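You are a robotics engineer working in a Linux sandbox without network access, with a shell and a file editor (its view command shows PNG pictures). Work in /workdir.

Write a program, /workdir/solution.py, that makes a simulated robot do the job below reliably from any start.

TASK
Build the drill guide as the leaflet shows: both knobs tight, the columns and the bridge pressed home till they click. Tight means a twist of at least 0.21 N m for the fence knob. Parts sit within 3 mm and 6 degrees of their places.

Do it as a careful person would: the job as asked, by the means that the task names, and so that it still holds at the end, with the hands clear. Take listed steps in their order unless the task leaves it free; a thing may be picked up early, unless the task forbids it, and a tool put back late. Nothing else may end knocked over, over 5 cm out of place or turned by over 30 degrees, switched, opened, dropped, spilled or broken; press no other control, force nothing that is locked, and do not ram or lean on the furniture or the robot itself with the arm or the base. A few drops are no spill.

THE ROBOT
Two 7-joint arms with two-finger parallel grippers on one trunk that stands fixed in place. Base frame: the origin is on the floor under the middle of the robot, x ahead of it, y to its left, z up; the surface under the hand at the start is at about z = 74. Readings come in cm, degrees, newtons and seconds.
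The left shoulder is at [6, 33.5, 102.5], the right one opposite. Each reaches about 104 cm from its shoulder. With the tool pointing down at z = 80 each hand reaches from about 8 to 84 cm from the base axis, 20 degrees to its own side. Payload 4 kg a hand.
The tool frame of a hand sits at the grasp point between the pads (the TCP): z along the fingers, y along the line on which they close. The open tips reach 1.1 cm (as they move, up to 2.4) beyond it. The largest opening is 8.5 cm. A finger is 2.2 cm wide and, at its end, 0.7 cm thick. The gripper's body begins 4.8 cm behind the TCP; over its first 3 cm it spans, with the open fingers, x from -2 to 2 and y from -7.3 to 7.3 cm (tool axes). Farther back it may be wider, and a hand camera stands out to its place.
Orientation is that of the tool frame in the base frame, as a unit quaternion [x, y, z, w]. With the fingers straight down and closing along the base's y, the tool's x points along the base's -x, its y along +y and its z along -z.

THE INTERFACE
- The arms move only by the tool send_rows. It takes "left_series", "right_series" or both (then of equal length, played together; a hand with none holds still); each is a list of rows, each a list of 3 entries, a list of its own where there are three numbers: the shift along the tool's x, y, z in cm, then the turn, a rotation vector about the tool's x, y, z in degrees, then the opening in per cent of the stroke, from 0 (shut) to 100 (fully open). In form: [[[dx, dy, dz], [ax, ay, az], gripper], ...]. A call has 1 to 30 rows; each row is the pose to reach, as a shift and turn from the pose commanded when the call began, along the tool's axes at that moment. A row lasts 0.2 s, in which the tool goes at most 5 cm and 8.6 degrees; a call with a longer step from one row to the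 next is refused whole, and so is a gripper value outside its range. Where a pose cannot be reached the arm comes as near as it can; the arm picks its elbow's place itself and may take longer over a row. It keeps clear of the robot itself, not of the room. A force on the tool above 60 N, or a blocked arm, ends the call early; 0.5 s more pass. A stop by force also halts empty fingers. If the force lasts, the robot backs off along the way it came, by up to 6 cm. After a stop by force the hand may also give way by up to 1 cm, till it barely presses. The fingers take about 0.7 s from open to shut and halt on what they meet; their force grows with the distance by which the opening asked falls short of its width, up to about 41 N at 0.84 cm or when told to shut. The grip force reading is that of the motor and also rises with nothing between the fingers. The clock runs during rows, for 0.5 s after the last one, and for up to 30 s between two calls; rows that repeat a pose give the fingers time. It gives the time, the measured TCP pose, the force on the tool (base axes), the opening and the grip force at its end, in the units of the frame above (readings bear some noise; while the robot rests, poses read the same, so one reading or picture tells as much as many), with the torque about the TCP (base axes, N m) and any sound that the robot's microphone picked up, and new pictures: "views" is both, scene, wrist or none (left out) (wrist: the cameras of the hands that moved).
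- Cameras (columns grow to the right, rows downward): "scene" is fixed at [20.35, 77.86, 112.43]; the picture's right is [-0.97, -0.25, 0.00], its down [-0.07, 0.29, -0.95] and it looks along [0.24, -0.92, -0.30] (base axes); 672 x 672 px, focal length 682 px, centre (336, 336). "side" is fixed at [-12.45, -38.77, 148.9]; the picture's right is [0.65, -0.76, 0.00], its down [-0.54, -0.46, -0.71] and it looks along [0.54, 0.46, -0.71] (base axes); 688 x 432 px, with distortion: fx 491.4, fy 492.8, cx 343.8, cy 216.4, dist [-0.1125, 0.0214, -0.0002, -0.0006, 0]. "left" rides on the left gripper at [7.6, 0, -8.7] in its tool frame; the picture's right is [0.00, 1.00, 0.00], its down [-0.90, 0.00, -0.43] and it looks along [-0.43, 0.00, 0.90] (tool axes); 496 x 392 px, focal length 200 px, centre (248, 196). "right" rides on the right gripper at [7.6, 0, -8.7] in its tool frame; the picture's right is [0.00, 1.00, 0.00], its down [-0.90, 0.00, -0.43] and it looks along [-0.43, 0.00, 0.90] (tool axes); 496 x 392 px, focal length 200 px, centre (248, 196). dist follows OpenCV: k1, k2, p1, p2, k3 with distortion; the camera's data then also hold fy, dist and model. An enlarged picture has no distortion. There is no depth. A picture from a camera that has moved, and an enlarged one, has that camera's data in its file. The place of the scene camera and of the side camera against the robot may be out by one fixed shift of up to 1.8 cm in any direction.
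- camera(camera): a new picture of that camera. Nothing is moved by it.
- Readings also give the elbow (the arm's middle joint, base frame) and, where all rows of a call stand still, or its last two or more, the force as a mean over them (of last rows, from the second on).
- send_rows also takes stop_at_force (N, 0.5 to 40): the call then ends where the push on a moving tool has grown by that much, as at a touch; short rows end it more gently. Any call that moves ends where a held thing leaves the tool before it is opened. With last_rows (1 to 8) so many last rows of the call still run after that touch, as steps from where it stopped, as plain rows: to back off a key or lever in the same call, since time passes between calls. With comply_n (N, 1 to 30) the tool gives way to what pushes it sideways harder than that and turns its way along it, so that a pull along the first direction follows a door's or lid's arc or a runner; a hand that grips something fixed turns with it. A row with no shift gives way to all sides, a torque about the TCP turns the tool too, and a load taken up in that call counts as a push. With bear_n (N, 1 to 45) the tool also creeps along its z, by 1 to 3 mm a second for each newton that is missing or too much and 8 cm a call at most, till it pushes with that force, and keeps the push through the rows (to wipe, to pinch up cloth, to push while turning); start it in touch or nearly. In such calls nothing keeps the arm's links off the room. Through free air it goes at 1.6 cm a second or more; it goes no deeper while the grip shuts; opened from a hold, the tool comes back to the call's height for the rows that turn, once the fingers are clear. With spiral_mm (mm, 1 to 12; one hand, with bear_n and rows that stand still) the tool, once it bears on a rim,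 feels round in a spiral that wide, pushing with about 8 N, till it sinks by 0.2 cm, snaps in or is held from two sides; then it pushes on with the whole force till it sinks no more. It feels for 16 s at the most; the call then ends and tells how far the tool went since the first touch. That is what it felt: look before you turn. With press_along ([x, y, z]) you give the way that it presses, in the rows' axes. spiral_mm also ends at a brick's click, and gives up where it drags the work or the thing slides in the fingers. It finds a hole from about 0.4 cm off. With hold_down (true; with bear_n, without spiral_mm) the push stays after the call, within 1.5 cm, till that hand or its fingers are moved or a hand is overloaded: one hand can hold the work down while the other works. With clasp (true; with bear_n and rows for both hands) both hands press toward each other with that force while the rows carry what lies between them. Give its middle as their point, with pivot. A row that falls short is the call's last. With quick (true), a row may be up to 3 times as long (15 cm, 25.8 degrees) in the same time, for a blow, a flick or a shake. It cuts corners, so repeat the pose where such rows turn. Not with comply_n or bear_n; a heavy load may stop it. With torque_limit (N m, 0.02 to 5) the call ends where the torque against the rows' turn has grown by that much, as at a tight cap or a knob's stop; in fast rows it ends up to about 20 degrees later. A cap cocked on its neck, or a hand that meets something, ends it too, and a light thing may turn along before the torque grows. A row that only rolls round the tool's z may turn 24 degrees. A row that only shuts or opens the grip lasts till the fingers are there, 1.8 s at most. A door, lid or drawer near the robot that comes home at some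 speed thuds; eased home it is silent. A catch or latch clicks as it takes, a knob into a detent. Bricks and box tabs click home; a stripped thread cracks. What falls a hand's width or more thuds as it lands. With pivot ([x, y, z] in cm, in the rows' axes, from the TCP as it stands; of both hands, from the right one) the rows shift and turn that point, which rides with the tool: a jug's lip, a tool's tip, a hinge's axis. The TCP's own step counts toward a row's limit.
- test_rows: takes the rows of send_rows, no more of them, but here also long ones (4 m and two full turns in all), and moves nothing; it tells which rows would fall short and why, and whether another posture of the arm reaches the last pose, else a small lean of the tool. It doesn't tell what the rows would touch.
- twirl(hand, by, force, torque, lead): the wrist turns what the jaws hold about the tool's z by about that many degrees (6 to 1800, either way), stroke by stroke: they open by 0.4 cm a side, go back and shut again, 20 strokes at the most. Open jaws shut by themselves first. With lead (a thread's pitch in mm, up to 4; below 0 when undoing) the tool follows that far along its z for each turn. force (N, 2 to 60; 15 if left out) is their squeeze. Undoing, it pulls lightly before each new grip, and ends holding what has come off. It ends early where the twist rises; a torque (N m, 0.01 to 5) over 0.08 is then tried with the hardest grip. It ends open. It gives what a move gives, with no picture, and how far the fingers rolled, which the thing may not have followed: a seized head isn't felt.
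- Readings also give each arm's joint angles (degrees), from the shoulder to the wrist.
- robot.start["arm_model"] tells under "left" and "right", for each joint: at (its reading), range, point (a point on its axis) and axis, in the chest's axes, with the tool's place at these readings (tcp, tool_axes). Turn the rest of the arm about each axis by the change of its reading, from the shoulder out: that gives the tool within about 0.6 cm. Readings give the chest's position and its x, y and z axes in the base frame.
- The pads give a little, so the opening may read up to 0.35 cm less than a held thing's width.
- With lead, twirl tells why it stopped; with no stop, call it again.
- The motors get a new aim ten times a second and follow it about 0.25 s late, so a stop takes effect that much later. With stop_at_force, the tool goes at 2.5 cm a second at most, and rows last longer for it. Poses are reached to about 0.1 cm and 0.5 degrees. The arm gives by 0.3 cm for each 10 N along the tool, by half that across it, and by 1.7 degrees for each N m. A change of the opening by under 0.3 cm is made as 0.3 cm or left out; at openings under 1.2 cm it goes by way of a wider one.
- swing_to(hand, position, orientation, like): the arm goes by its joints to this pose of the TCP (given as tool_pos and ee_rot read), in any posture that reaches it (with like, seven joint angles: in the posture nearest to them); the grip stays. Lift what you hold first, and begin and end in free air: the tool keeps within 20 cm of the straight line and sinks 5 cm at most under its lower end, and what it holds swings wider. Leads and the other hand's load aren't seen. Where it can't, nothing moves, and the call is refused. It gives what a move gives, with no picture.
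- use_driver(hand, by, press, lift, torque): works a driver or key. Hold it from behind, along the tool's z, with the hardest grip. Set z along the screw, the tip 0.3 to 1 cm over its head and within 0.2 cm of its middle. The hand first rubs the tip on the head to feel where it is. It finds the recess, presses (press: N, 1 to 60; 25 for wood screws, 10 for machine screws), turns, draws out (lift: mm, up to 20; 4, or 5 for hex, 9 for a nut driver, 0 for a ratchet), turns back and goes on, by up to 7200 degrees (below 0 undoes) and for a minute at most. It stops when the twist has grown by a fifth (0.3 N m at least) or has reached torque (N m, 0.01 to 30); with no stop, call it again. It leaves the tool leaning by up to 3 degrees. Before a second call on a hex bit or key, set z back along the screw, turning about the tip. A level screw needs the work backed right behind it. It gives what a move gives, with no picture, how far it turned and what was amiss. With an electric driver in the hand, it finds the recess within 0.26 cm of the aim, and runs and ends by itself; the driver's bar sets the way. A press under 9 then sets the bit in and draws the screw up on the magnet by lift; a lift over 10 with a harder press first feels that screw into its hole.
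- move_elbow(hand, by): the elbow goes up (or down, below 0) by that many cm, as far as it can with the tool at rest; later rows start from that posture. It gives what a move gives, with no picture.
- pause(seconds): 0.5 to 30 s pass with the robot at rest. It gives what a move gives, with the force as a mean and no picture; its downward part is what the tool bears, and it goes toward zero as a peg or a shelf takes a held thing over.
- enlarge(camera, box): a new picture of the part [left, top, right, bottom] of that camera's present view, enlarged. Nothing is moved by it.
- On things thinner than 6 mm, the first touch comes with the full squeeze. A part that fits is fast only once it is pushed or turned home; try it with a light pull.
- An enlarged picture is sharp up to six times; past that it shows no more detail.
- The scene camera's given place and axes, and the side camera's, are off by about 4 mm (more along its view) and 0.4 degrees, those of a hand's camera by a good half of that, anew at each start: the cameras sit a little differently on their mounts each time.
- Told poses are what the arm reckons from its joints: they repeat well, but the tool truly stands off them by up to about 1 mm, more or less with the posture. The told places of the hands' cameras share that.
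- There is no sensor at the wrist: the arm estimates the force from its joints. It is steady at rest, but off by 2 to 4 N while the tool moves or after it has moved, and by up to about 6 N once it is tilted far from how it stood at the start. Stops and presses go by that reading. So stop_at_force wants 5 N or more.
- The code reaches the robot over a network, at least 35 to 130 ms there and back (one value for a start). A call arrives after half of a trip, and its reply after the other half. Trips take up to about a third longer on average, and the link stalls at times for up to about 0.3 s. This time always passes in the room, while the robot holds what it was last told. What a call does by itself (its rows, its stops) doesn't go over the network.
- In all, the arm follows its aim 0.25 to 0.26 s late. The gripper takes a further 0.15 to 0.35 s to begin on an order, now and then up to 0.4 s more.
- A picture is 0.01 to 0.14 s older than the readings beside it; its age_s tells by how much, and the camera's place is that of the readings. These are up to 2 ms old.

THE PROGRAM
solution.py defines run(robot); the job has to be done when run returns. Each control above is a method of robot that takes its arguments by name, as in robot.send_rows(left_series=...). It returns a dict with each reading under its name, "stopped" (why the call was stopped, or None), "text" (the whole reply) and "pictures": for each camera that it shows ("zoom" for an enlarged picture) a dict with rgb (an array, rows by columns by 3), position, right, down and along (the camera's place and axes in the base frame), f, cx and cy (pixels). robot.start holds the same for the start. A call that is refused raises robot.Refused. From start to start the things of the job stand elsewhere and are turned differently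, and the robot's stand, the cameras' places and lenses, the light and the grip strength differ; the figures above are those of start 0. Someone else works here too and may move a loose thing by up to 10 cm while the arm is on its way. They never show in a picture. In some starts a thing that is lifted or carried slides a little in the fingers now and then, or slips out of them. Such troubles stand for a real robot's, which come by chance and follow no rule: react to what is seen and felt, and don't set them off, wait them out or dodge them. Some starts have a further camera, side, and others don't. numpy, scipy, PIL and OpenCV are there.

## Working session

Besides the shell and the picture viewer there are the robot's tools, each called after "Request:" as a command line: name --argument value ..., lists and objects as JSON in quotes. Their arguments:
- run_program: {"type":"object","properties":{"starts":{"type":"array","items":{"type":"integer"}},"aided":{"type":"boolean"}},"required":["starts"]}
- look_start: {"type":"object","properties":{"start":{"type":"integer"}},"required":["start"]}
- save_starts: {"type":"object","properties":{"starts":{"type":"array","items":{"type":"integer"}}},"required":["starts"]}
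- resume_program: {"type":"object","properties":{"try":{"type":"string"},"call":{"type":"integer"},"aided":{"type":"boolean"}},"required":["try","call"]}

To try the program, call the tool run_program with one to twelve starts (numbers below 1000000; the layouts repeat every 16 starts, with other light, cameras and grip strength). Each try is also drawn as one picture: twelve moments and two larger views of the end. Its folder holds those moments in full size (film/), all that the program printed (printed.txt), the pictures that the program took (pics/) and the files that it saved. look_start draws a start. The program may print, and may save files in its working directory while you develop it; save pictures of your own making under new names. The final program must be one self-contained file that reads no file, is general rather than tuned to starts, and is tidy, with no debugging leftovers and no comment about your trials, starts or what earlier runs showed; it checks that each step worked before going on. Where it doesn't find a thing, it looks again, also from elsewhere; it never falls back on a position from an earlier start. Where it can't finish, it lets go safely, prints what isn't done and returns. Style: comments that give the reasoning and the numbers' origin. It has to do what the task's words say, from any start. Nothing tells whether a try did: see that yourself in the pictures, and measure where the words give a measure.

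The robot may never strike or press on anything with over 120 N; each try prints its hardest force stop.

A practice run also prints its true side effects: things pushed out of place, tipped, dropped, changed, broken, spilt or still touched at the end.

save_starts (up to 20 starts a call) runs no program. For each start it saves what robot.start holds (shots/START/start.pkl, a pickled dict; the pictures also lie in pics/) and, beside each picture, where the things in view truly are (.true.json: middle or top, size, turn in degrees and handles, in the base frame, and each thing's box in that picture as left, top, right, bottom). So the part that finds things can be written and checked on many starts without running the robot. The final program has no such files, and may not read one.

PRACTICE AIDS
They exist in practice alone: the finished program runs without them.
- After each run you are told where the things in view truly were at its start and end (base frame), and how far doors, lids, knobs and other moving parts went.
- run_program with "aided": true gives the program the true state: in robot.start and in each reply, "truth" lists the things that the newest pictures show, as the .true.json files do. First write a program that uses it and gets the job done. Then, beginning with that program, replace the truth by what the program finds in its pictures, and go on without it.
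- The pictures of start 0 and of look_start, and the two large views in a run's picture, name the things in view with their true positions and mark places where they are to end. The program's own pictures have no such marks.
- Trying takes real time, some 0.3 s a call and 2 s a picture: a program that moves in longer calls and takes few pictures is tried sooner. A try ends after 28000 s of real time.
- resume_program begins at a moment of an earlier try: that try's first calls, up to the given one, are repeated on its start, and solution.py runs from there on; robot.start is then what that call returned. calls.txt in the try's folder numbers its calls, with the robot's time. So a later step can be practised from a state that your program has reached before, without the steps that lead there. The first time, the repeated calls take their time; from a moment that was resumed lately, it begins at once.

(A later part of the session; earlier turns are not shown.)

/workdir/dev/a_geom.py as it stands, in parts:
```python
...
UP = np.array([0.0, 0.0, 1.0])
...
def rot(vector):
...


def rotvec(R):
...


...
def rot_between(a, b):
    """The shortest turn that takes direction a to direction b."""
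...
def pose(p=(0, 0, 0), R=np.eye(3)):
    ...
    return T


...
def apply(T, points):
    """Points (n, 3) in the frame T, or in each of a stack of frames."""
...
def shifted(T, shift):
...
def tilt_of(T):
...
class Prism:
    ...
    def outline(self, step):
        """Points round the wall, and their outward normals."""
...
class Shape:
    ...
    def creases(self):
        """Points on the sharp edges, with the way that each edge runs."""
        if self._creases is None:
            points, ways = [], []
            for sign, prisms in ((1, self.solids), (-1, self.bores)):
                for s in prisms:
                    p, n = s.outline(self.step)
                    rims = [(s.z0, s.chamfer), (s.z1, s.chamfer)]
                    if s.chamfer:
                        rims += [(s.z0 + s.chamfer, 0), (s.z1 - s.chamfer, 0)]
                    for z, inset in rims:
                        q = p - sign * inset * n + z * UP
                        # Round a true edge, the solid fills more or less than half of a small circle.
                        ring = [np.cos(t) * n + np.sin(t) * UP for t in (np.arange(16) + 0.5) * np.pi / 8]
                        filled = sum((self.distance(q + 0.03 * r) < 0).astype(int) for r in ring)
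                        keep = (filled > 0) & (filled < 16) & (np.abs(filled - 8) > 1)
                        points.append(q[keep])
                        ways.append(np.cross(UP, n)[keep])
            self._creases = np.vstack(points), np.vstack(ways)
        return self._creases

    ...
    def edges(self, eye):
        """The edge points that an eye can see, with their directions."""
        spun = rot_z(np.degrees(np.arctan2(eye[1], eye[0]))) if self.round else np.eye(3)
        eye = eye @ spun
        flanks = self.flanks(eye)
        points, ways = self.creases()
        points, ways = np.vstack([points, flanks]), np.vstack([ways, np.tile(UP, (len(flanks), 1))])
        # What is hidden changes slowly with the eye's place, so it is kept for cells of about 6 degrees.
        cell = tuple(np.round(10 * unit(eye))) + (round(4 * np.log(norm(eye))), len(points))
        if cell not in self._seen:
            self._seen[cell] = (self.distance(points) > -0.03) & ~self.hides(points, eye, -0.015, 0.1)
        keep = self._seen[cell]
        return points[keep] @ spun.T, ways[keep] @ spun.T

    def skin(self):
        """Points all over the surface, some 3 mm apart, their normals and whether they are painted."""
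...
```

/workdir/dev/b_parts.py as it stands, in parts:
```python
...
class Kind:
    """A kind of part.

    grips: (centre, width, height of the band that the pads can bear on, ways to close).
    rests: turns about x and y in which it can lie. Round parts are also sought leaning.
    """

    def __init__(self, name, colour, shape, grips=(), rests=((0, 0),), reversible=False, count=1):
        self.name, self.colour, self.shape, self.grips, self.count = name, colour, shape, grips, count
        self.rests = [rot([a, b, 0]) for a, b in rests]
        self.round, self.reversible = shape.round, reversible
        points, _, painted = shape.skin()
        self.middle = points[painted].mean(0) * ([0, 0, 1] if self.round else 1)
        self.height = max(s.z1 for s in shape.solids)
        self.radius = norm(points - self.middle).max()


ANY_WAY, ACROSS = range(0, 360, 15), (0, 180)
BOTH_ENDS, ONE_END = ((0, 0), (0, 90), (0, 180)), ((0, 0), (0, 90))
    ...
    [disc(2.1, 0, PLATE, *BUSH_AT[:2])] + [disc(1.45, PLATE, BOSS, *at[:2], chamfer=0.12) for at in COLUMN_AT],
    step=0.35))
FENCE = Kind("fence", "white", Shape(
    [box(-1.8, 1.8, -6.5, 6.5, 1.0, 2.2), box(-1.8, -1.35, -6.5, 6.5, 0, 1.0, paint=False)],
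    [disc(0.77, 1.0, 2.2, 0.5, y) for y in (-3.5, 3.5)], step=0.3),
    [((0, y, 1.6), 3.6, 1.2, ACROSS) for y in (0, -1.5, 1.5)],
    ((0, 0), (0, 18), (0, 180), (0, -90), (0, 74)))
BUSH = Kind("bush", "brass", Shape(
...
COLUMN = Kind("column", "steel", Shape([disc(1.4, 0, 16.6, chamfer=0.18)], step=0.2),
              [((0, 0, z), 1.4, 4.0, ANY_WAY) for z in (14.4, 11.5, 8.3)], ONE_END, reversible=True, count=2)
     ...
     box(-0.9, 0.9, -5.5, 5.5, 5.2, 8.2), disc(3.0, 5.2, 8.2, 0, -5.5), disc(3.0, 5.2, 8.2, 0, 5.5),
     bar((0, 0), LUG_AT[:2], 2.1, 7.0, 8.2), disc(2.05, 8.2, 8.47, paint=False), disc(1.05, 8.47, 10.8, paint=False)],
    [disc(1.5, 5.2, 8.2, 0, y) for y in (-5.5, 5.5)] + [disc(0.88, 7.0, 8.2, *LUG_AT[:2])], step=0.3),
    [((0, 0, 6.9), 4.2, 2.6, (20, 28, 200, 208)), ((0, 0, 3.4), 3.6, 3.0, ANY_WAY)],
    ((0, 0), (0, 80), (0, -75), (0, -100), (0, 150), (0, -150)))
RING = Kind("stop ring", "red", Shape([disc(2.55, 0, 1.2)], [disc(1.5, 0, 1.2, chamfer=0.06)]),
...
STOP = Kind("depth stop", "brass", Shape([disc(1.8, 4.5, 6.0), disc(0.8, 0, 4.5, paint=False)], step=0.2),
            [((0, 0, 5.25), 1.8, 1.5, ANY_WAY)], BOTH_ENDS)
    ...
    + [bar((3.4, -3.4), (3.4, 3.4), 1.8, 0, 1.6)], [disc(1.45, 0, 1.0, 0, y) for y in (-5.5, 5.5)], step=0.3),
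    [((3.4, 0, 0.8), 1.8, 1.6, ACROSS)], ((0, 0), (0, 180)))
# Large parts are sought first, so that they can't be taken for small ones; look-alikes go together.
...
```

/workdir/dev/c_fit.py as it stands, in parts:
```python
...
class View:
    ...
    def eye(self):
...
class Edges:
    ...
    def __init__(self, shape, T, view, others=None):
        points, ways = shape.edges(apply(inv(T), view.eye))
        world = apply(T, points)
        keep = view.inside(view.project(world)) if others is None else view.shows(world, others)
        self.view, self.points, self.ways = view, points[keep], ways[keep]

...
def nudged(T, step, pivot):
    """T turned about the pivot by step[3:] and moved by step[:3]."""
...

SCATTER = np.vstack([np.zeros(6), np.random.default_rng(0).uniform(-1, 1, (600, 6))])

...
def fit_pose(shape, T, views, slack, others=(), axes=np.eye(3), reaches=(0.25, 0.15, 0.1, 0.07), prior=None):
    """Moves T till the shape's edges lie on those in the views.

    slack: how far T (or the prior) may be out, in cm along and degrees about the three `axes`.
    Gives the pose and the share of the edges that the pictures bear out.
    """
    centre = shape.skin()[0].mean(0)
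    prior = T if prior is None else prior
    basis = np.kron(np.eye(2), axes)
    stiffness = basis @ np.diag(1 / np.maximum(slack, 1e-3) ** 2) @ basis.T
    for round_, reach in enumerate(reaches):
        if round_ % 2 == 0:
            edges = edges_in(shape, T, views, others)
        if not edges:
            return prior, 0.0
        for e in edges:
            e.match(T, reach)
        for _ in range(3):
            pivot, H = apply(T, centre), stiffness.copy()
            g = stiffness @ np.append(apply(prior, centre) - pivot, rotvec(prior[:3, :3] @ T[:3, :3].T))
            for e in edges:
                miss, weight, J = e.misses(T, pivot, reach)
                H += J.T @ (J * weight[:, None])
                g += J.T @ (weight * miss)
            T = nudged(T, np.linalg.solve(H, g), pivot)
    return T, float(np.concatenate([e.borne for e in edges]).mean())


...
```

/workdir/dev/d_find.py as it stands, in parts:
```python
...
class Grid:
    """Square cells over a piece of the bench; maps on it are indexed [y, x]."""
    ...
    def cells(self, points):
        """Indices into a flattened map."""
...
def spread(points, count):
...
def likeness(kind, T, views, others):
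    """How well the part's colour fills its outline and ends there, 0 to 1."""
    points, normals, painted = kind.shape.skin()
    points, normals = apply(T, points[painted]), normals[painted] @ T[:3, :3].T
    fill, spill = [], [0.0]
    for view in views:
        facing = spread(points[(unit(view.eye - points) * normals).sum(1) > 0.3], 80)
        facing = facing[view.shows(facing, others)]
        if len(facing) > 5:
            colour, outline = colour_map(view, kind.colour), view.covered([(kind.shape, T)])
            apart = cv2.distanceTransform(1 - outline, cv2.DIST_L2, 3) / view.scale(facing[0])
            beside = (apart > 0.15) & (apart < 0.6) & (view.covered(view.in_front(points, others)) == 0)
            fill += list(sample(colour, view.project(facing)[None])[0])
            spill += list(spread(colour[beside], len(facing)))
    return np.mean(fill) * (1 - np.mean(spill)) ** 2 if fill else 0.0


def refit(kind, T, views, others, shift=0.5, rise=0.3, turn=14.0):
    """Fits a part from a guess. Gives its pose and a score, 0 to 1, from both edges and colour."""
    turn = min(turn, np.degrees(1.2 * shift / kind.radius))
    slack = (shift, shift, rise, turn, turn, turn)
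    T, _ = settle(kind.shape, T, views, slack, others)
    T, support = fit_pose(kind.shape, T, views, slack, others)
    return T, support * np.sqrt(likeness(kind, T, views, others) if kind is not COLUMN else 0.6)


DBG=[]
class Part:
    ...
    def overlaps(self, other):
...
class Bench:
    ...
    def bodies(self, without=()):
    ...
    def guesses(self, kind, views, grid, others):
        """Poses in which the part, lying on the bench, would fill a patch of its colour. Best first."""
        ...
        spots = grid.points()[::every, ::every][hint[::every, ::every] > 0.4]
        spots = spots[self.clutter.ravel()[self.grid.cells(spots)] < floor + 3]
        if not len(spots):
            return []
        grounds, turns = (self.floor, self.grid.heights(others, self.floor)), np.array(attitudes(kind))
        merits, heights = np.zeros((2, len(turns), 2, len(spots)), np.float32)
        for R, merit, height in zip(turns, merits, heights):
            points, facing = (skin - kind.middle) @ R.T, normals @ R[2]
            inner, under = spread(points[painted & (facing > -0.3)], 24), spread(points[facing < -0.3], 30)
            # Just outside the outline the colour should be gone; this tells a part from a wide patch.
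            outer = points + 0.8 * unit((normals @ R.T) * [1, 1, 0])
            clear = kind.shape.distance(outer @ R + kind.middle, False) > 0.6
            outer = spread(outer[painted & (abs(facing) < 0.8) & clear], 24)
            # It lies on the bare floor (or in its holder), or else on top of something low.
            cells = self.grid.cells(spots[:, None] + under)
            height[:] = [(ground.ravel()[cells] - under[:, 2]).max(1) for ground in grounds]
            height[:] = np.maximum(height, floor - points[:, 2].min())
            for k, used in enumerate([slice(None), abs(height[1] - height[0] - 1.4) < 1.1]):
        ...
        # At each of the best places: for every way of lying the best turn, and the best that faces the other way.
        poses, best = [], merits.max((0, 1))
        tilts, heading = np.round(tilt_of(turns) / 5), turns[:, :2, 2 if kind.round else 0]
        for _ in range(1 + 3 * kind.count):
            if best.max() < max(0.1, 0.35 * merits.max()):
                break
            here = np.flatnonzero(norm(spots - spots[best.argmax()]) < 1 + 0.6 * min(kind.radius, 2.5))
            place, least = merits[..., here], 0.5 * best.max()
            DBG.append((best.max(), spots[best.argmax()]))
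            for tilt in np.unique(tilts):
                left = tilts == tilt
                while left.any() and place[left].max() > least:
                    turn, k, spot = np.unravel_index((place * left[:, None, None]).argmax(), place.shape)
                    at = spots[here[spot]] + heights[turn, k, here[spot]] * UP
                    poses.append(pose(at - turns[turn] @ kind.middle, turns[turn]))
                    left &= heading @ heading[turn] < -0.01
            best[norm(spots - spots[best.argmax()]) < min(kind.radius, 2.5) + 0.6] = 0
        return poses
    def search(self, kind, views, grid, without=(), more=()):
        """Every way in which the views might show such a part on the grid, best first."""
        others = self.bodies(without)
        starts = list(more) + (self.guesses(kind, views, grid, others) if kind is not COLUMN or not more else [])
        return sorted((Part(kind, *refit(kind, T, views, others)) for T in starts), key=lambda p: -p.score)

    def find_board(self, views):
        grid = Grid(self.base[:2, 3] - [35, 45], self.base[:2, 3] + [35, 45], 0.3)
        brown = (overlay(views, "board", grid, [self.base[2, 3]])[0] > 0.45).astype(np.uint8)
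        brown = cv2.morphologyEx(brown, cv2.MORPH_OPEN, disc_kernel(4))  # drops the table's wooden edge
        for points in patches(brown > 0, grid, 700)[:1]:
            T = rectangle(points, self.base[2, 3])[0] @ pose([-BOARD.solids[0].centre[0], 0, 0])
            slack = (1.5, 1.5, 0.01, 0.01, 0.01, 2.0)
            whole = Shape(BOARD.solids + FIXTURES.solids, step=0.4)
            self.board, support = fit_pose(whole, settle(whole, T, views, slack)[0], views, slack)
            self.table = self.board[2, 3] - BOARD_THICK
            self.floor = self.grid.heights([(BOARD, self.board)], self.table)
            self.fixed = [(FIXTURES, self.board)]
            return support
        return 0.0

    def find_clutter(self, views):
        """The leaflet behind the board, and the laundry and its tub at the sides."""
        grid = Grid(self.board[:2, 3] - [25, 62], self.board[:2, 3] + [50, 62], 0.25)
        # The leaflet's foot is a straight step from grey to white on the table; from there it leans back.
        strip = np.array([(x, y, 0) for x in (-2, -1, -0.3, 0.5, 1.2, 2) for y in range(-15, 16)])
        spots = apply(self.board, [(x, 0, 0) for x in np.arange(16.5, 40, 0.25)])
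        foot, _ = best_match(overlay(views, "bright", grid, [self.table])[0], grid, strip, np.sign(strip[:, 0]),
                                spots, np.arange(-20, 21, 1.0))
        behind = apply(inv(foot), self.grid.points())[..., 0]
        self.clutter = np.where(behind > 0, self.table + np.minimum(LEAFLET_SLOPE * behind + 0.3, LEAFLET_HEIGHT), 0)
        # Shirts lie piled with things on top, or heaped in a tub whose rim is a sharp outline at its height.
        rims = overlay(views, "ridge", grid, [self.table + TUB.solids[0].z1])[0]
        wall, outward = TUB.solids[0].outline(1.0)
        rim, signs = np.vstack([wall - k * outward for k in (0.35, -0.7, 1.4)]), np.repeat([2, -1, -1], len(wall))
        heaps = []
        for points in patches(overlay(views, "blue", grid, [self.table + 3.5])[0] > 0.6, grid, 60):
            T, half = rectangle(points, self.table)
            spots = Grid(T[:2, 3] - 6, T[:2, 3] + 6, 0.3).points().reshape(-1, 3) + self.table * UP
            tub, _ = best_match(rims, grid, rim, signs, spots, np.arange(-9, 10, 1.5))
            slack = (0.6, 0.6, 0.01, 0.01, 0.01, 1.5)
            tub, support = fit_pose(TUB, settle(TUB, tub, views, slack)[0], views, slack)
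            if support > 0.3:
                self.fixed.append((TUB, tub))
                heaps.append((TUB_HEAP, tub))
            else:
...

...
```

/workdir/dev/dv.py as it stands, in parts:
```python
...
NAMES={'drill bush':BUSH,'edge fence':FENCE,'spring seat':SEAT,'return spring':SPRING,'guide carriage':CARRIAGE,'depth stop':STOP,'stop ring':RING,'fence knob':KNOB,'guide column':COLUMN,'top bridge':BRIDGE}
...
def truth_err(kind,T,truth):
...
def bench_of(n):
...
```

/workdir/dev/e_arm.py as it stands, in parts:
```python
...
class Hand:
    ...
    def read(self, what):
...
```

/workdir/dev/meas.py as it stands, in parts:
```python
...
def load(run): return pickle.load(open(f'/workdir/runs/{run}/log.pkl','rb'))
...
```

View /workdir/m1.png

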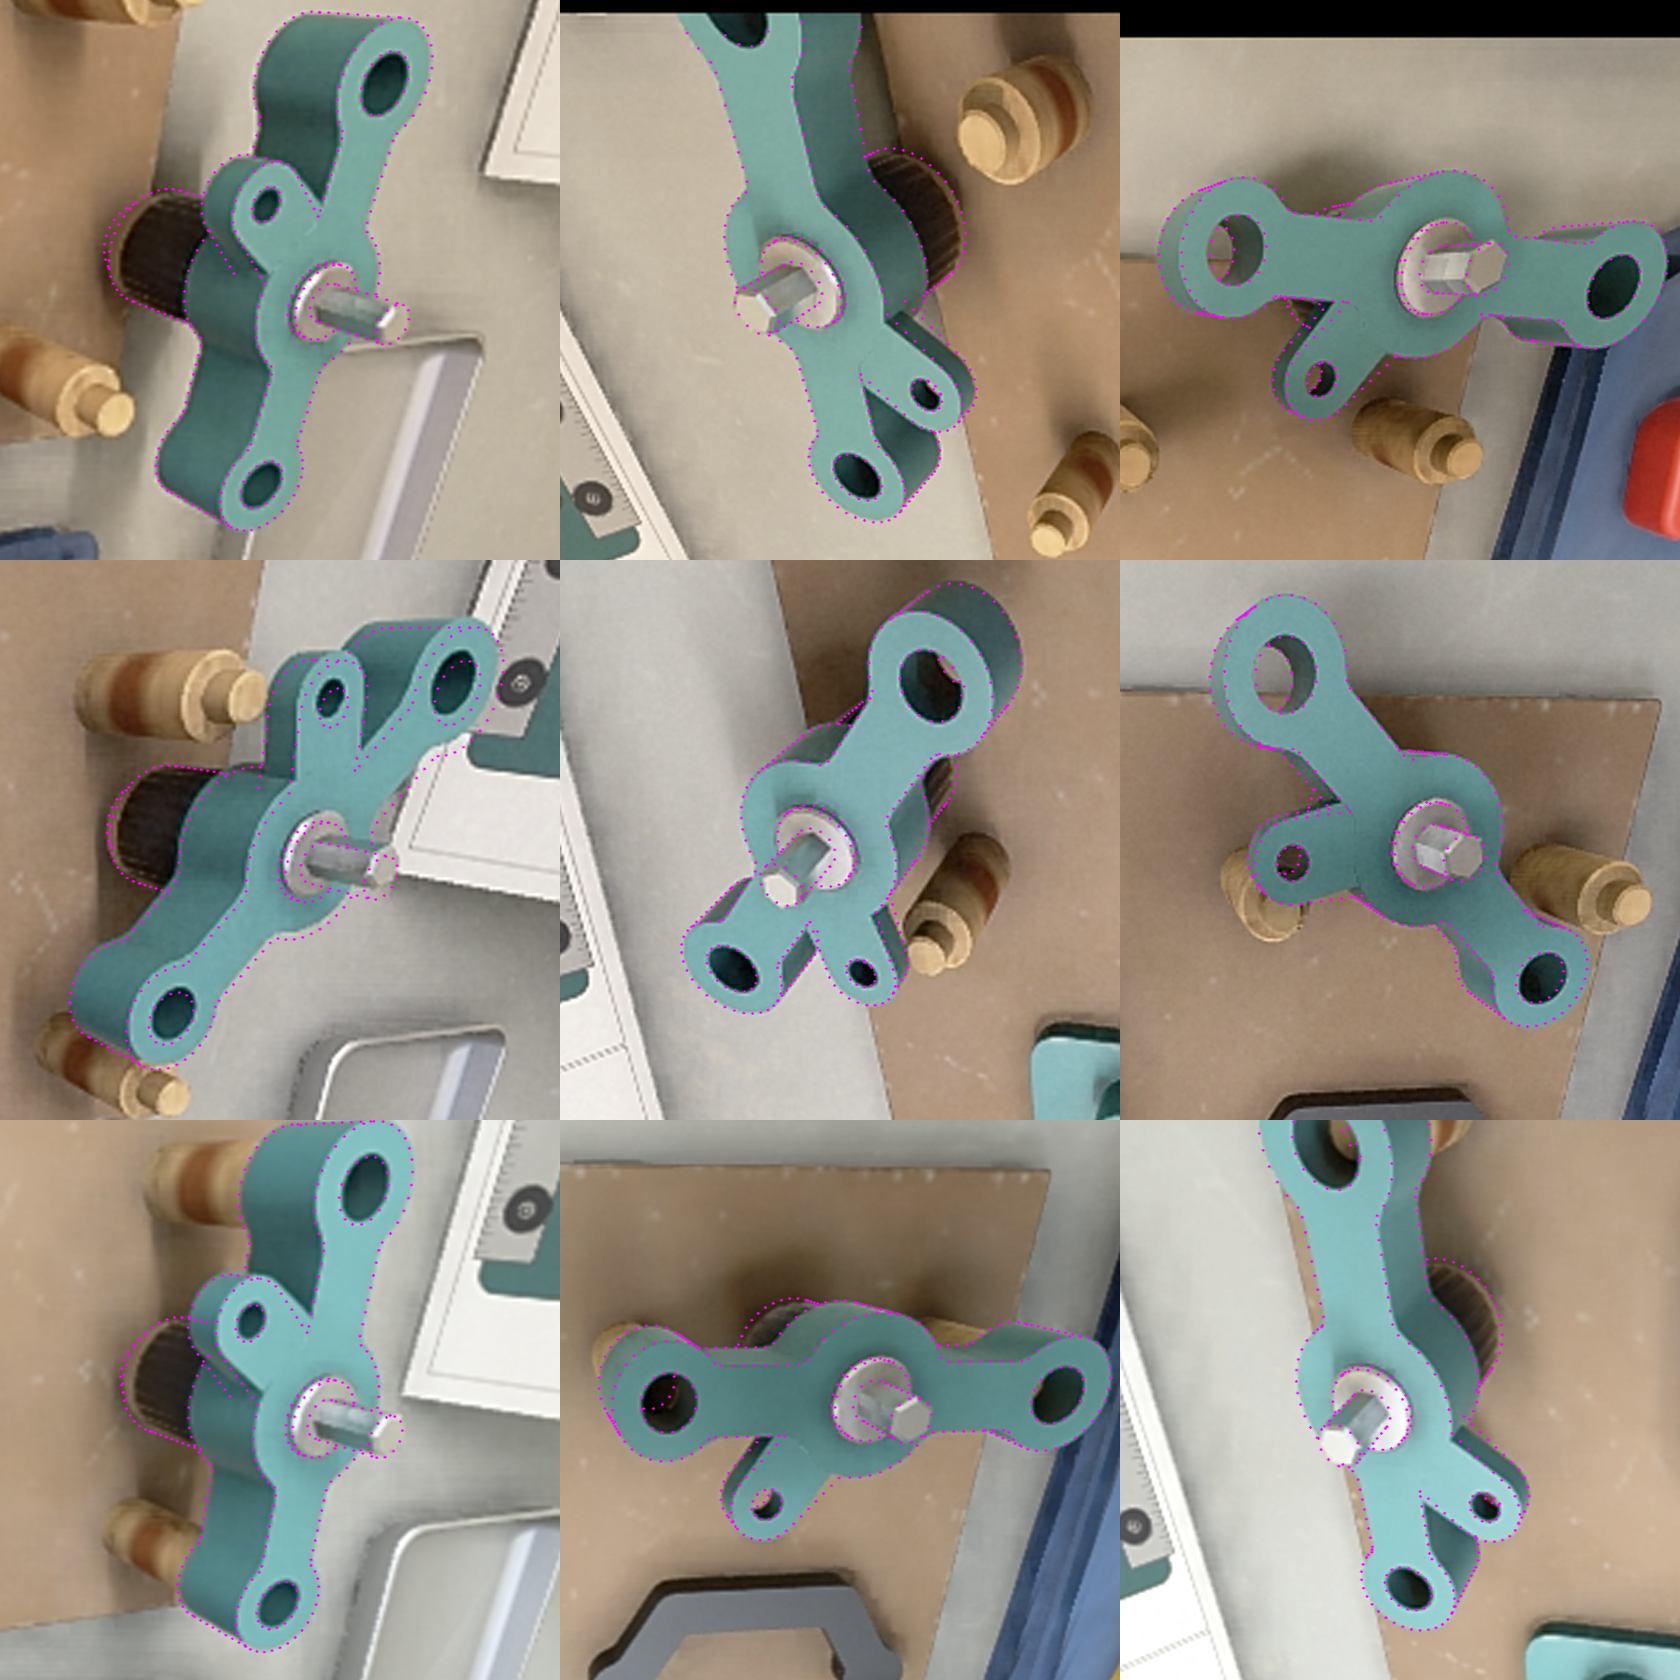

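```bash
cd /workdir/dev; python - <<'EOF'
s=open('a_geom.py').read()
s=s.replace('''        """Points on the sharp edges, with the way that each edge runs."""
        if self._creases is None:
            points, ways = [], []''','''        """Points on the sharp edges, the way that each edge runs, and whether it is a bore's."""
        if self._creases is None:
            points, ways, bored = [], [], []''')
s=s.replace('''                        ways.append(np.cross(UP, n)[keep])
            self._creases = np.vstack(points), np.vstack(ways)''','''                        ways.append(np.cross(UP, n)[keep])
                        bored.append(np.full(keep.sum(), sign < 0))
            self._creases = np.vstack(points), np.vstack(ways), np.concatenate(bored)''')
s=s.replace('''"""The edge points that an eye can see, with their directions."""''','''"""The creases and flanks that an eye can see."""''')
s=s.replace("        points, ways = self.creases()\n","        points, ways, bored = self.creases()\n").replace("return points[keep] @ spun.T, ways[keep] @ spun.T","return points[keep] @ spun.T, ways[keep] @ spun.T, np.pad(bored, (0, len(flanks)))[keep]")
open('a_geom.py','w').write(s)
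s=open('c_fit.py').read()
s=s.replace("points, ways = shape.edges(apply","points, ways, bored = shape.edges(apply").replace("self.view, self.points, self.ways = view, points[keep], ways[keep]","self.view, self.points, self.ways, self.bored = view, points[keep], ways[keep], bored[keep]")
s=s.replace('''            T = nudged(T, np.linalg.solve(H, g), pivot)
    return T, float(np.concatenate([e.borne for e in edges]).mean())''','''            T = nudged(T, np.linalg.solve(H, g), pivot)
    return T, support(edges)''').replace("    return T, float(np.concatenate([e.borne for e in edges]).mean())","    return T, support(edges)")
s=s.replace('''SCATTER =''','''def support(edges):
    """The share of the edges that the pictures bear out. Bores tell which way a part lies, so they count more."""
    borne, bored = (np.concatenate([getattr(e, name) for e in edges]) for name in ("borne", "bored"))
    return float(np.average(borne, weights=np.where(bored, max(1, min(5, 0.4 / max(bored.mean(), 0.01))), 1)))


SCATTER =''')
s=s.replace("    Gives the pose and the share of the edges that the pictures bear out.\n","    Gives the pose and its support.\n")
open('c_fit.py','w').write(s)
s=open('d_find.py').read()
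s=s.replace("    T, support = fit_pose(kind.shape, T, views, slack, others)\n    return T, support * np.sqrt(likeness(kind, T, views, others) if kind is not COLUMN else 0.6)\n",'''    return scored(kind, T, views, others, slack)


def scored(kind, T, views, others, slack):
    T, borne = fit_pose(kind.shape, T, views, slack, others)
    return Part(kind, T, borne * np.sqrt(likeness(kind, T, views, others) if kind is not COLUMN else 0.6))
''').replace('''"""Fits a part from a guess. Gives its pose and a score, 0 to 1, from both edges and colour."""''','''"""Fits a part from a guess, and scores it from 0 to 1 by both edges and colour."""''')
s=s.replace('''        return sorted((Part(kind, *refit(kind, T, views, others)) for T in starts), key=lambda p: -p.score)
''','''        places = []
        for part in sorted((refit(kind, T, views, others) for T in starts), key=lambda p: -p.score):
            if not any(part.overlaps(other) for other in places):
                places.append(part)
        places[:1 + kind.count] = [self.polished(part, views, others) for part in places[:1 + kind.count]]
        return sorted(places, key=lambda p: -p.score)

    def polished(self, part, views, others):
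        """The best of a fit, the same laid flat on the floor, and their twins that have nearly the same outline."""
        kind, best = part.kind, part
        for twin in kind.twins:
            tries = [refit(kind, part.T @ twin, views, others, 0.25, 0.25, 8.0)]
            tries.append(scored(kind, part.T @ twin, views, others, (0.2, 0.2, 0.2, 3, 3, 3)))
            T = part.T @ twin
            if min(tilt_of(T), 180 - tilt_of(T)) < 30:
                T = nudged(T, np.append([0, 0, 0], rotvec(rot_between(T[:3, 2], np.sign(T[2, 2]) * UP))), part.middle)
                points = apply(T, kind.shape.skin()[0])
                gap = (points[:, 2] - self.floor.ravel()[self.grid.cells(points)]).min()
                tries.append(scored(kind, shifted(T, -gap * UP), views, others, (0.3, 0.3, 0.05, 0.5, 0.5, 3)))
                tries[-1].score *= 1.15  # most things lie flat
            best = max([best] + tries, key=lambda p: p.score)
        return best
''').replace('''"""Every way in which the views might show such a part on the grid, best first."""''','''"""The places on the grid where the views might show such a part, best first."""''')
s=s.replace("            DBG.append((best.max(), spots[best.argmax()]))\n","").replace("DBG=[]\n","")
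s=s.replace("self.board, support = fit_pose","self.board, borne = fit_pose").replace("            return support\n","            return borne\n").replace("tub, support = fit_pose","tub, borne = fit_pose").replace("if support > 0.3","if borne > 0.3")
open('d_find.py','w').write(s)
s=open('b_parts.py').read()
s=s.replace("reversible=False, count=1):","reversible=False, count=1, twins=()):")
s=s.replace("        self.round, self.reversible = shape.round, reversible\n","        self.round, self.reversible = shape.round, reversible\n        self.twins = [np.eye(4)] + [pose([0, 0, rise], rot(turn)) for turn, rise in twins]\n")
s=s.replace("    rests: turns about x and y in which it can lie. Round parts are also sought leaning.\n","    rests: turns about x and y in which it can lie. Round parts are also sought leaning.\n    twins: (turn, rise) after which it has nearly the same outline.\n")
s=s.replace("    step=0.35))","    step=0.35), twins=[HALF_TURN])").replace("(0, -90), (0, 74)))","(0, -90), (0, 74)), twins=[HALF_TURN])").replace("(0, 150), (0, -150)))","(0, 150), (0, -150)), twins=[HALF_TURN])").replace("ACROSS)], ((0, 0), (0, 180)))","ACROSS)], ((0, 0), (0, 180)), twins=[((180, 0, 0), 1.6)])")
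s=s.replace("ANY_WAY, ACROSS = range(0, 360, 15), (0, 180)","ANY_WAY, ACROSS, HALF_TURN = range(0, 360, 15), (0, 180), ((0, 0, 180), 0)").replace("LUG_AT[:2], 2.1,","LUG_AT[:2], 2.0,")
open('b_parts.py','w').write(s)
EOF
export OMP_NUM_THREADS=1; (python t10.py 16 17 18 19 20 21 22 23 > /tmp/a.txt 2>&1 &  python t10.py 24 25 26 27 28 30 31 > /tmp/b.txt 2>&1; wait); cat /tmp/a.txt /tmp/b.txt
```

```text
16 38s lumn 0.52 lumn 0.51 (0.00) iage 0.50 (0.12) idge 0.56 (0.11) ence 0.56 (0.38) ring 0.59 ring 0.58 (0.19) ring 0.58 (0.20) bush 0.62 stop 0.54 (0.18) knob 0.80 seat 0.63 knob 0.52 seat 0.52 (0.18) []
    fence 0.49 [-16.44  -0.84   1.73] -- [-1.03 -0.92  0.26] tilt  66/  0 yaw -178/   0 right one: 0
17 39s lumn 0.56 lumn 0.55 (0.00) iage 0.66 (0.11) idge 0.71 (0.06) ence 0.49 (0.34) ring 0.63 ring 0.59 (0.22) ring 0.73 (0.00) bush 0.54 stop 0.53 (0.18) knob 0.70 seat 0.63 knob 0.59 seat 0.50 (0.13) []
18 37s lumn 0.51 lumn 0.50 (0.00) iage 0.53 (0.12) idge 0.64 (0.10) ence 0.57 (0.14) ring 0.56 ring 0.53 (0.18) ring 0.73 (0.00) stop 0.70 bush 0.66 (0.24) knob 0.65 knob 0.63 seat 0.61 seat 0.46 (0.33) []
    carriage 0.26 [ 25.58 -13.67   2.11] -- [-0.58  0.21  0.4 ] tilt  74/ 75 yaw -173/-168 right one: 0
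    knob 0.16 [ 2.53 29.4   1.03] -- [17.54 39.32  0.13] tilt 116/  0 right one: 0
19 39s lumn 0.45 lumn 0.44 (0.00) iage 0.26 (0.12) idge 0.71 (0.16) ence 0.56 (0.28) ring 0.50 ring 0.44 (0.16) ring 0.70 (0.00) stop 0.59 bush 0.41 (0.18) knob 0.67 seat 0.55 seat 0.44 knob 0.16 (0.31) []
    fence 0.38 [-20.92  30.22   0.57] -- [-2.08 29.44 -0.09] tilt  78/ 18 yaw  176/-179 right one: 0
20 39s lumn 0.47 lumn 0.46 (0.00) iage 0.56 (0.11) idge 0.61 (0.07) ence 0.38 (0.22) ring 0.59 ring 0.55 (0.10) ring 0.62 (0.00) bush 0.57 stop 0.50 (0.17) knob 0.64 knob 0.63 seat 0.61 seat 0.53 (0.00) []
    bush 0.48 [ 7.16 31.79 -0.07] -- [ 0.27  0.48 -0.24] tilt  50/ 90 right one: 0
21 39s lumn 0.54 lumn 0.53 (0.00) iage 0.60 (0.12) idge 0.69 (0.00) ence 0.60 (0.16) ring 0.55 ring 0.45 (0.15) ring 0.71 (0.00) stop 0.58 bush 0.48 (0.26) seat 0.69 seat 0.61 knob 0.60 knob 0.60 (0.15) []
22 34s lumn 0.44 lumn 0.39 (0.00) iage 0.49 (0.09) idge 0.47 (0.10) ence 0.44 (0.14) ring 0.48 ring 0.45 (0.18) ring 0.48 (0.00) stop 0.46 bush 0.39 (0.21) knob 0.61 seat 0.58 knob 0.54 seat 0.53 (0.28) []
23 37s lumn 0.42 lumn 0.42 (0.00) iage 0.64 (0.12) idge 0.67 (0.07) ence 0.54 (0.08) ring 0.48 ring 0.44 (0.17) ring 0.65 (0.00) stop 0.60 bush 0.41 (0.30) knob 0.66 knob 0.62 seat 0.58 seat 0.52 (0.19) []
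24 40s lumn 0.53 lumn 0.52 (0.00) iage 0.53 (0.15) idge 0.64 (0.06) ence 0.61 (0.15) ring 0.62 ring 0.60 (0.19) ring 0.57 (0.00) bush 0.53 stop 0.50 (0.15) seat 0.63 knob 0.60 knob 0.60 seat 0.42 (0.19) []
25 36s lumn 0.47 lumn 0.45 (0.00) iage 0.46 (0.11) idge 0.52 (0.14) ence 0.56 (0.32) ring 0.51 ring 0.48 (0.21) ring 0.66 (0.00) bush 0.51 stop 0.50 (0.29) seat 0.65 knob 0.49 seat 0.33 knob 0.27 (0.14) []
26 38s lumn 0.42 lumn 0.41 (0.00) iage 0.63 (0.14) idge 0.57 (0.15) ence 0.56 (0.14) ring 0.37 ring 0.31 (0.16) ring 0.62 (0.00) stop 0.60 bush 0.42 (0.24) knob 0.62 seat 0.55 seat 0.50 knob 0.49 (0.25) []
27 39s lumn 0.48 lumn 0.48 (0.00) iage 0.56 (0.11) idge 0.57 (0.08) ence 0.55 (0.17) ring 0.55 ring 0.53 (0.23) ring 0.68 (0.00) bush 0.60 stop 0.43 (0.21) seat 0.62 knob 0.62 seat 0.61 knob 0.56 (0.00) []
28 34s lumn 0.50 lumn 0.48 (0.00) iage 0.41 (0.10) idge 0.46 (0.16) ence 0.56 (0.36) ring 0.51 ring 0.51 (0.16) ring 0.66 (0.00) stop 0.50 bush 0.46 (0.00) seat 0.66 knob 0.62 seat 0.61 knob 0.44 (0.19) []
30 39s lumn 0.55 lumn 0.53 (0.00) iage 0.55 (0.13) idge 0.65 (0.08) ence 0.57 (0.18) ring 0.57 ring 0.56 (0.26) ring 0.75 (0.00) bush 0.62 stop 0.41 (0.12) knob 0.64 seat 0.64 knob 0.58 seat 0.56 (0.22) []
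31 37s lumn 0.51 lumn 0.50 (0.00) iage 0.26 (0.13) idge 0.66 (0.06) ence 0.59 (0.14) ring 0.60 ring 0.53 (0.31) ring 0.58 (0.36) stop 0.66 bush 0.57 (0.21) knob 0.67 seat 0.65 knob 0.64 seat 0.56 (0.21) []
```

```bash
cd /workdir/dev; python - <<'EOF'
s=open('d_find.py').read()
s=s.replace('''    points, normals = apply(T, points[painted]), normals[painted] @ T[:3, :3].T
    fill''','''    painted = painted & (normals @ T[2, :3] > kind.least_upward)
    points, normals = apply(T, points[painted]), normals[painted] @ T[:3, :3].T
    fill''').replace('''            inner, under = spread(points[painted & (facing > -0.3)], 24), spread(points[facing < -0.3], 30)
''','''            inner = spread(points[painted & (facing > kind.least_upward)], 24)
            under = spread(points[facing < -0.3], 30)
''')
open('d_find.py','w').write(s)
s=open('b_parts.py').read()
s=s.replace("        self.twins =","        self.least_upward = 0.5 if colour == \"white\" else -0.3  # bare metal mirrors the board in its sides\n        self.twins =")
open('b_parts.py','w').write(s)
EOF
cat > t15.py <<'EOF'
from dv import *
KN={k.name:k for k in NAMES.values()}
for n,name in [(19,'knob'),(17,'fence'),(20,'fence'),(16,'fence'),(23,'fence')]:
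    d,V,b=bench_of(n); B=d['B']; kind=KN[name]
    b.loose=[Part(KN[k],T,s) for k,T,s in pickle.load(open(f'cache/parts{n}.pkl','rb')) if k not in('knob','spring seat',name)]
    grid=Grid(b.board[:2, 3] - [22.5, 36], b.board[:2, 3] + [33, 40], 0.3)
    G=b.guesses(kind,V['survey'],grid,b.bodies())
    print(n,name,len(G),[np.array(t['centre'])-B for t in d['truth'] if NAMES.get(t['name']) is kind],[(p.kind.name,p.middle-B) for p in b.loose if p.kind in(FENCE,STOP)])
    print(sorted(set(tuple(np.round(apply(T,kind.middle)-B)[:2].tolist()) for T in G)))
    for p in b.search(kind,V['survey'],grid): print('   %.2f'%p.score,p.middle-B,truth_err(kind,p.T,d['truth'])[1])
EOF
python t15.py
```

```text
19 knob 85 [array([-15. ,  -9.7,   1. ]), array([-17.4, -18.4,   1. ])] [('fence', array([-14.87,  -0.04,   1.79])), ('depth stop', array([-11.72, -17.01,   5.4 ]))]
[(-18.0, -19.0), (-18.0, -18.0), (-17.0, -19.0), (-17.0, -18.0), (-2.0, -18.0), (-1.0, -23.0), (-1.0, -22.0), (-1.0, -21.0), (-1.0, -18.0), (-1.0, -17.0), (-1.0, -15.0), (0.0, -24.0), (-0.0, -23.0), (-0.0, -22.0), (0.0, -15.0), (1.0, -24.0), (1.0, -14.0), (2.0, -25.0), (2.0, -24.0), (2.0, 30.0), (3.0, -25.0), (3.0, 29.0), (3.0, 30.0), (4.0, -26.0), (4.0, -25.0)]
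   0.66 [-17.45 -18.41   1.24] OK [-0.05 -0.01  0.01] tilt   0/  0
   0.32 [ -0.69 -22.41   1.6 ] -- [16.49 -4.09  0.54] tilt  75/  0
   0.31 [  0.43 -14.91   0.66] -- [15.55 -5.36 -0.48] tilt  55/  0
   0.27 [  3.93 -25.2    0.85] -- [21.45 -6.86 -0.34] tilt  35/  0
   0.22 [  0.62 -24.49   1.11] -- [18.11 -5.87  0.14] tilt  97/  0
   0.20 [ -2.21 -18.87   1.03] -- [15.42 -0.46  0.05] tilt  96/  0
   0.14 [ 2.55 29.53  0.86] -- [17.56 39.44 -0.03] tilt 119/  0
   0.13 [ -1.37 -17.07   1.42] -- [13.86 -7.39  0.44] tilt  95/  0
17 fence 39 [array([-14.9,   0. ,   1.3])] [('depth stop', array([-15.34, -22.18,   5.23]))]
[(-21.0, 30.0), (-20.0, 32.0), (-20.0, 33.0), (-18.0, 31.0), (-18.0, 32.0), (-17.0, 34.0), (-16.0, -1.0), (-16.0, 1.0), (-16.0, 32.0), (-16.0, 34.0), (-15.0, -1.0), (-15.0, -0.0), (-15.0, 1.0), (-15.0, 30.0), (-15.0, 31.0), (-15.0, 34.0), (-14.0, -1.0), (-14.0, 32.0), (-13.0, -3.0), (-13.0, -0.0)]
   0.69 [-14.9   -0.07   1.82] OK [-0.06  0.   -0.01] tilt   0/  0 yaw    0/   0
   0.33 [-20.97  30.27   0.82] -- [-5.53 30.19 -0.54] tilt  78/  0 yaw  177/   0
   0.20 [-13.6   -0.79   1.5 ] -- [ 1.83 -0.71  0.12] tilt  87/  0 yaw   23/   0
   0.15 [-14.72  30.13   0.19] -- [ 0.09 29.6  -1.19] tilt  76/  0 yaw   81/   0
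   0.07 [-13.61  32.09   0.64] -- [ 1.38 32.13 -0.12] tilt 175/  0 yaw -178/   0
   0.06 [-17.54  32.55  -0.23] -- [-2.55 32.79 -2.02] tilt  23/  0 yaw -109/   0
   0.05 [-18.07  30.97   0.72] -- [-3.07 30.74 -1.07] tilt  19/  0 yaw  136/   0
20 fence 36 [array([-18.3,   0.7,   0.6])] [('depth stop', array([-16.8 ,  -8.57,   5.31]))]
[(-21.0, 30.0), (-21.0, 31.0), (-20.0, 31.0), (-20.0, 32.0), (-20.0, 34.0), (-20.0, 35.0), (-19.0, -1.0), (-19.0, 1.0), (-19.0, 2.0), (-19.0, 34.0), (-18.0, 1.0), (-18.0, 31.0), (-18.0, 32.0), (-18.0, 35.0), (-18.0, 36.0), (-16.0, 29.0), (-16.0, 30.0), (-16.0, 31.0), (-15.0, 29.0), (-15.0, 31.0), (-15.0, 34.0), (-14.0, 30.0), (-13.0, 32.0)]
   0.40 [-18.5    0.58   1.11] OK [-0.02 -0.17  0.  ] tilt  15/ 18 yaw  179/-179
   0.38 [-20.92  30.22   0.57] -- [-2.08 29.44 -0.09] tilt  78/ 18 yaw  176/-179
   0.13 [-16.46  30.15   0.43] -- [ 1.78 28.92 -0.24] tilt  76/ 18 yaw  112/-179
   0.05 [-20.2   35.25  -0.74] -- [-1.96 34.51 -0.8 ] tilt 176/ 18 yaw  -15/-179
   0.05 [-14.42  33.92   1.73] -- [ 3.79 33.22  0.59] tilt   6/ 18 yaw   25/-179
   0.03 [-18.22  35.98   0.57] -- [ 0.17 35.36 -0.57] tilt   3/ 18 yaw  -94/-179
16 fence 30 [array([-13. ,  -3.4,   1.3])] [('depth stop', array([-18.61, -26.23,   4.88]))]
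[(-21.0, 30.0), (-21.0, 31.0), (-20.0, 30.0), (-20.0, 31.0), (-20.0, 32.0), (-18.0, 31.0), (-18.0, 32.0), (-14.0, -5.0), (-13.0, -3.0), (-13.0, -2.0), (-12.0, -5.0), (-12.0, -1.0)]
   0.63 [-12.96  -3.37   1.72] OK [ 0.05 -0.06 -0.12] tilt   3/  4 yaw  171/ 171
   0.38 [-21.01  30.41   0.37] -- [-7.47 33.73 -0.99] tilt  79/  4 yaw  172/ 171
   0.08 [-17.96  31.36  -0.73] -- [-4.94 34.71 -1.49] tilt 174/  4 yaw   88/ 171
23 fence 37 [array([-12.3,  10.6,   1.3])] [('depth stop', array([-18.67, -21.78,   5.27]))]
[(-21.0, 30.0), (-21.0, 31.0), (-20.0, 29.0), (-20.0, 32.0), (-20.0, 33.0), (-19.0, 30.0), (-19.0, 31.0), (-18.0, 31.0), (-18.0, 32.0), (-13.0, 10.0), (-13.0, 11.0), (-13.0, 12.0), (-12.0, 9.0), (-12.0, 10.0), (-12.0, 11.0), (-12.0, 12.0), (-12.0, 13.0), (-11.0, 8.0), (-11.0, 9.0), (-11.0, 10.0), (-11.0, 11.0), (-11.0, 13.0)]
   0.60 [-12.21  10.77   1.62] OK [ 0.14  0.09 -0.22] tilt   0/  5 yaw -180/-179
   0.32 [-20.99  30.11   0.64] -- [-8.16 19.43 -0.73] tilt  78/  5 yaw  169/-179
   0.14 [-10.85   9.05   1.5 ] -- [ 1.99 -1.46  0.13] tilt  88/  5 yaw  -13/-179
   0.06 [-18.38  30.96   1.21] -- [-6.11 20.19 -0.61] tilt  13/  5 yaw   95/-179
```

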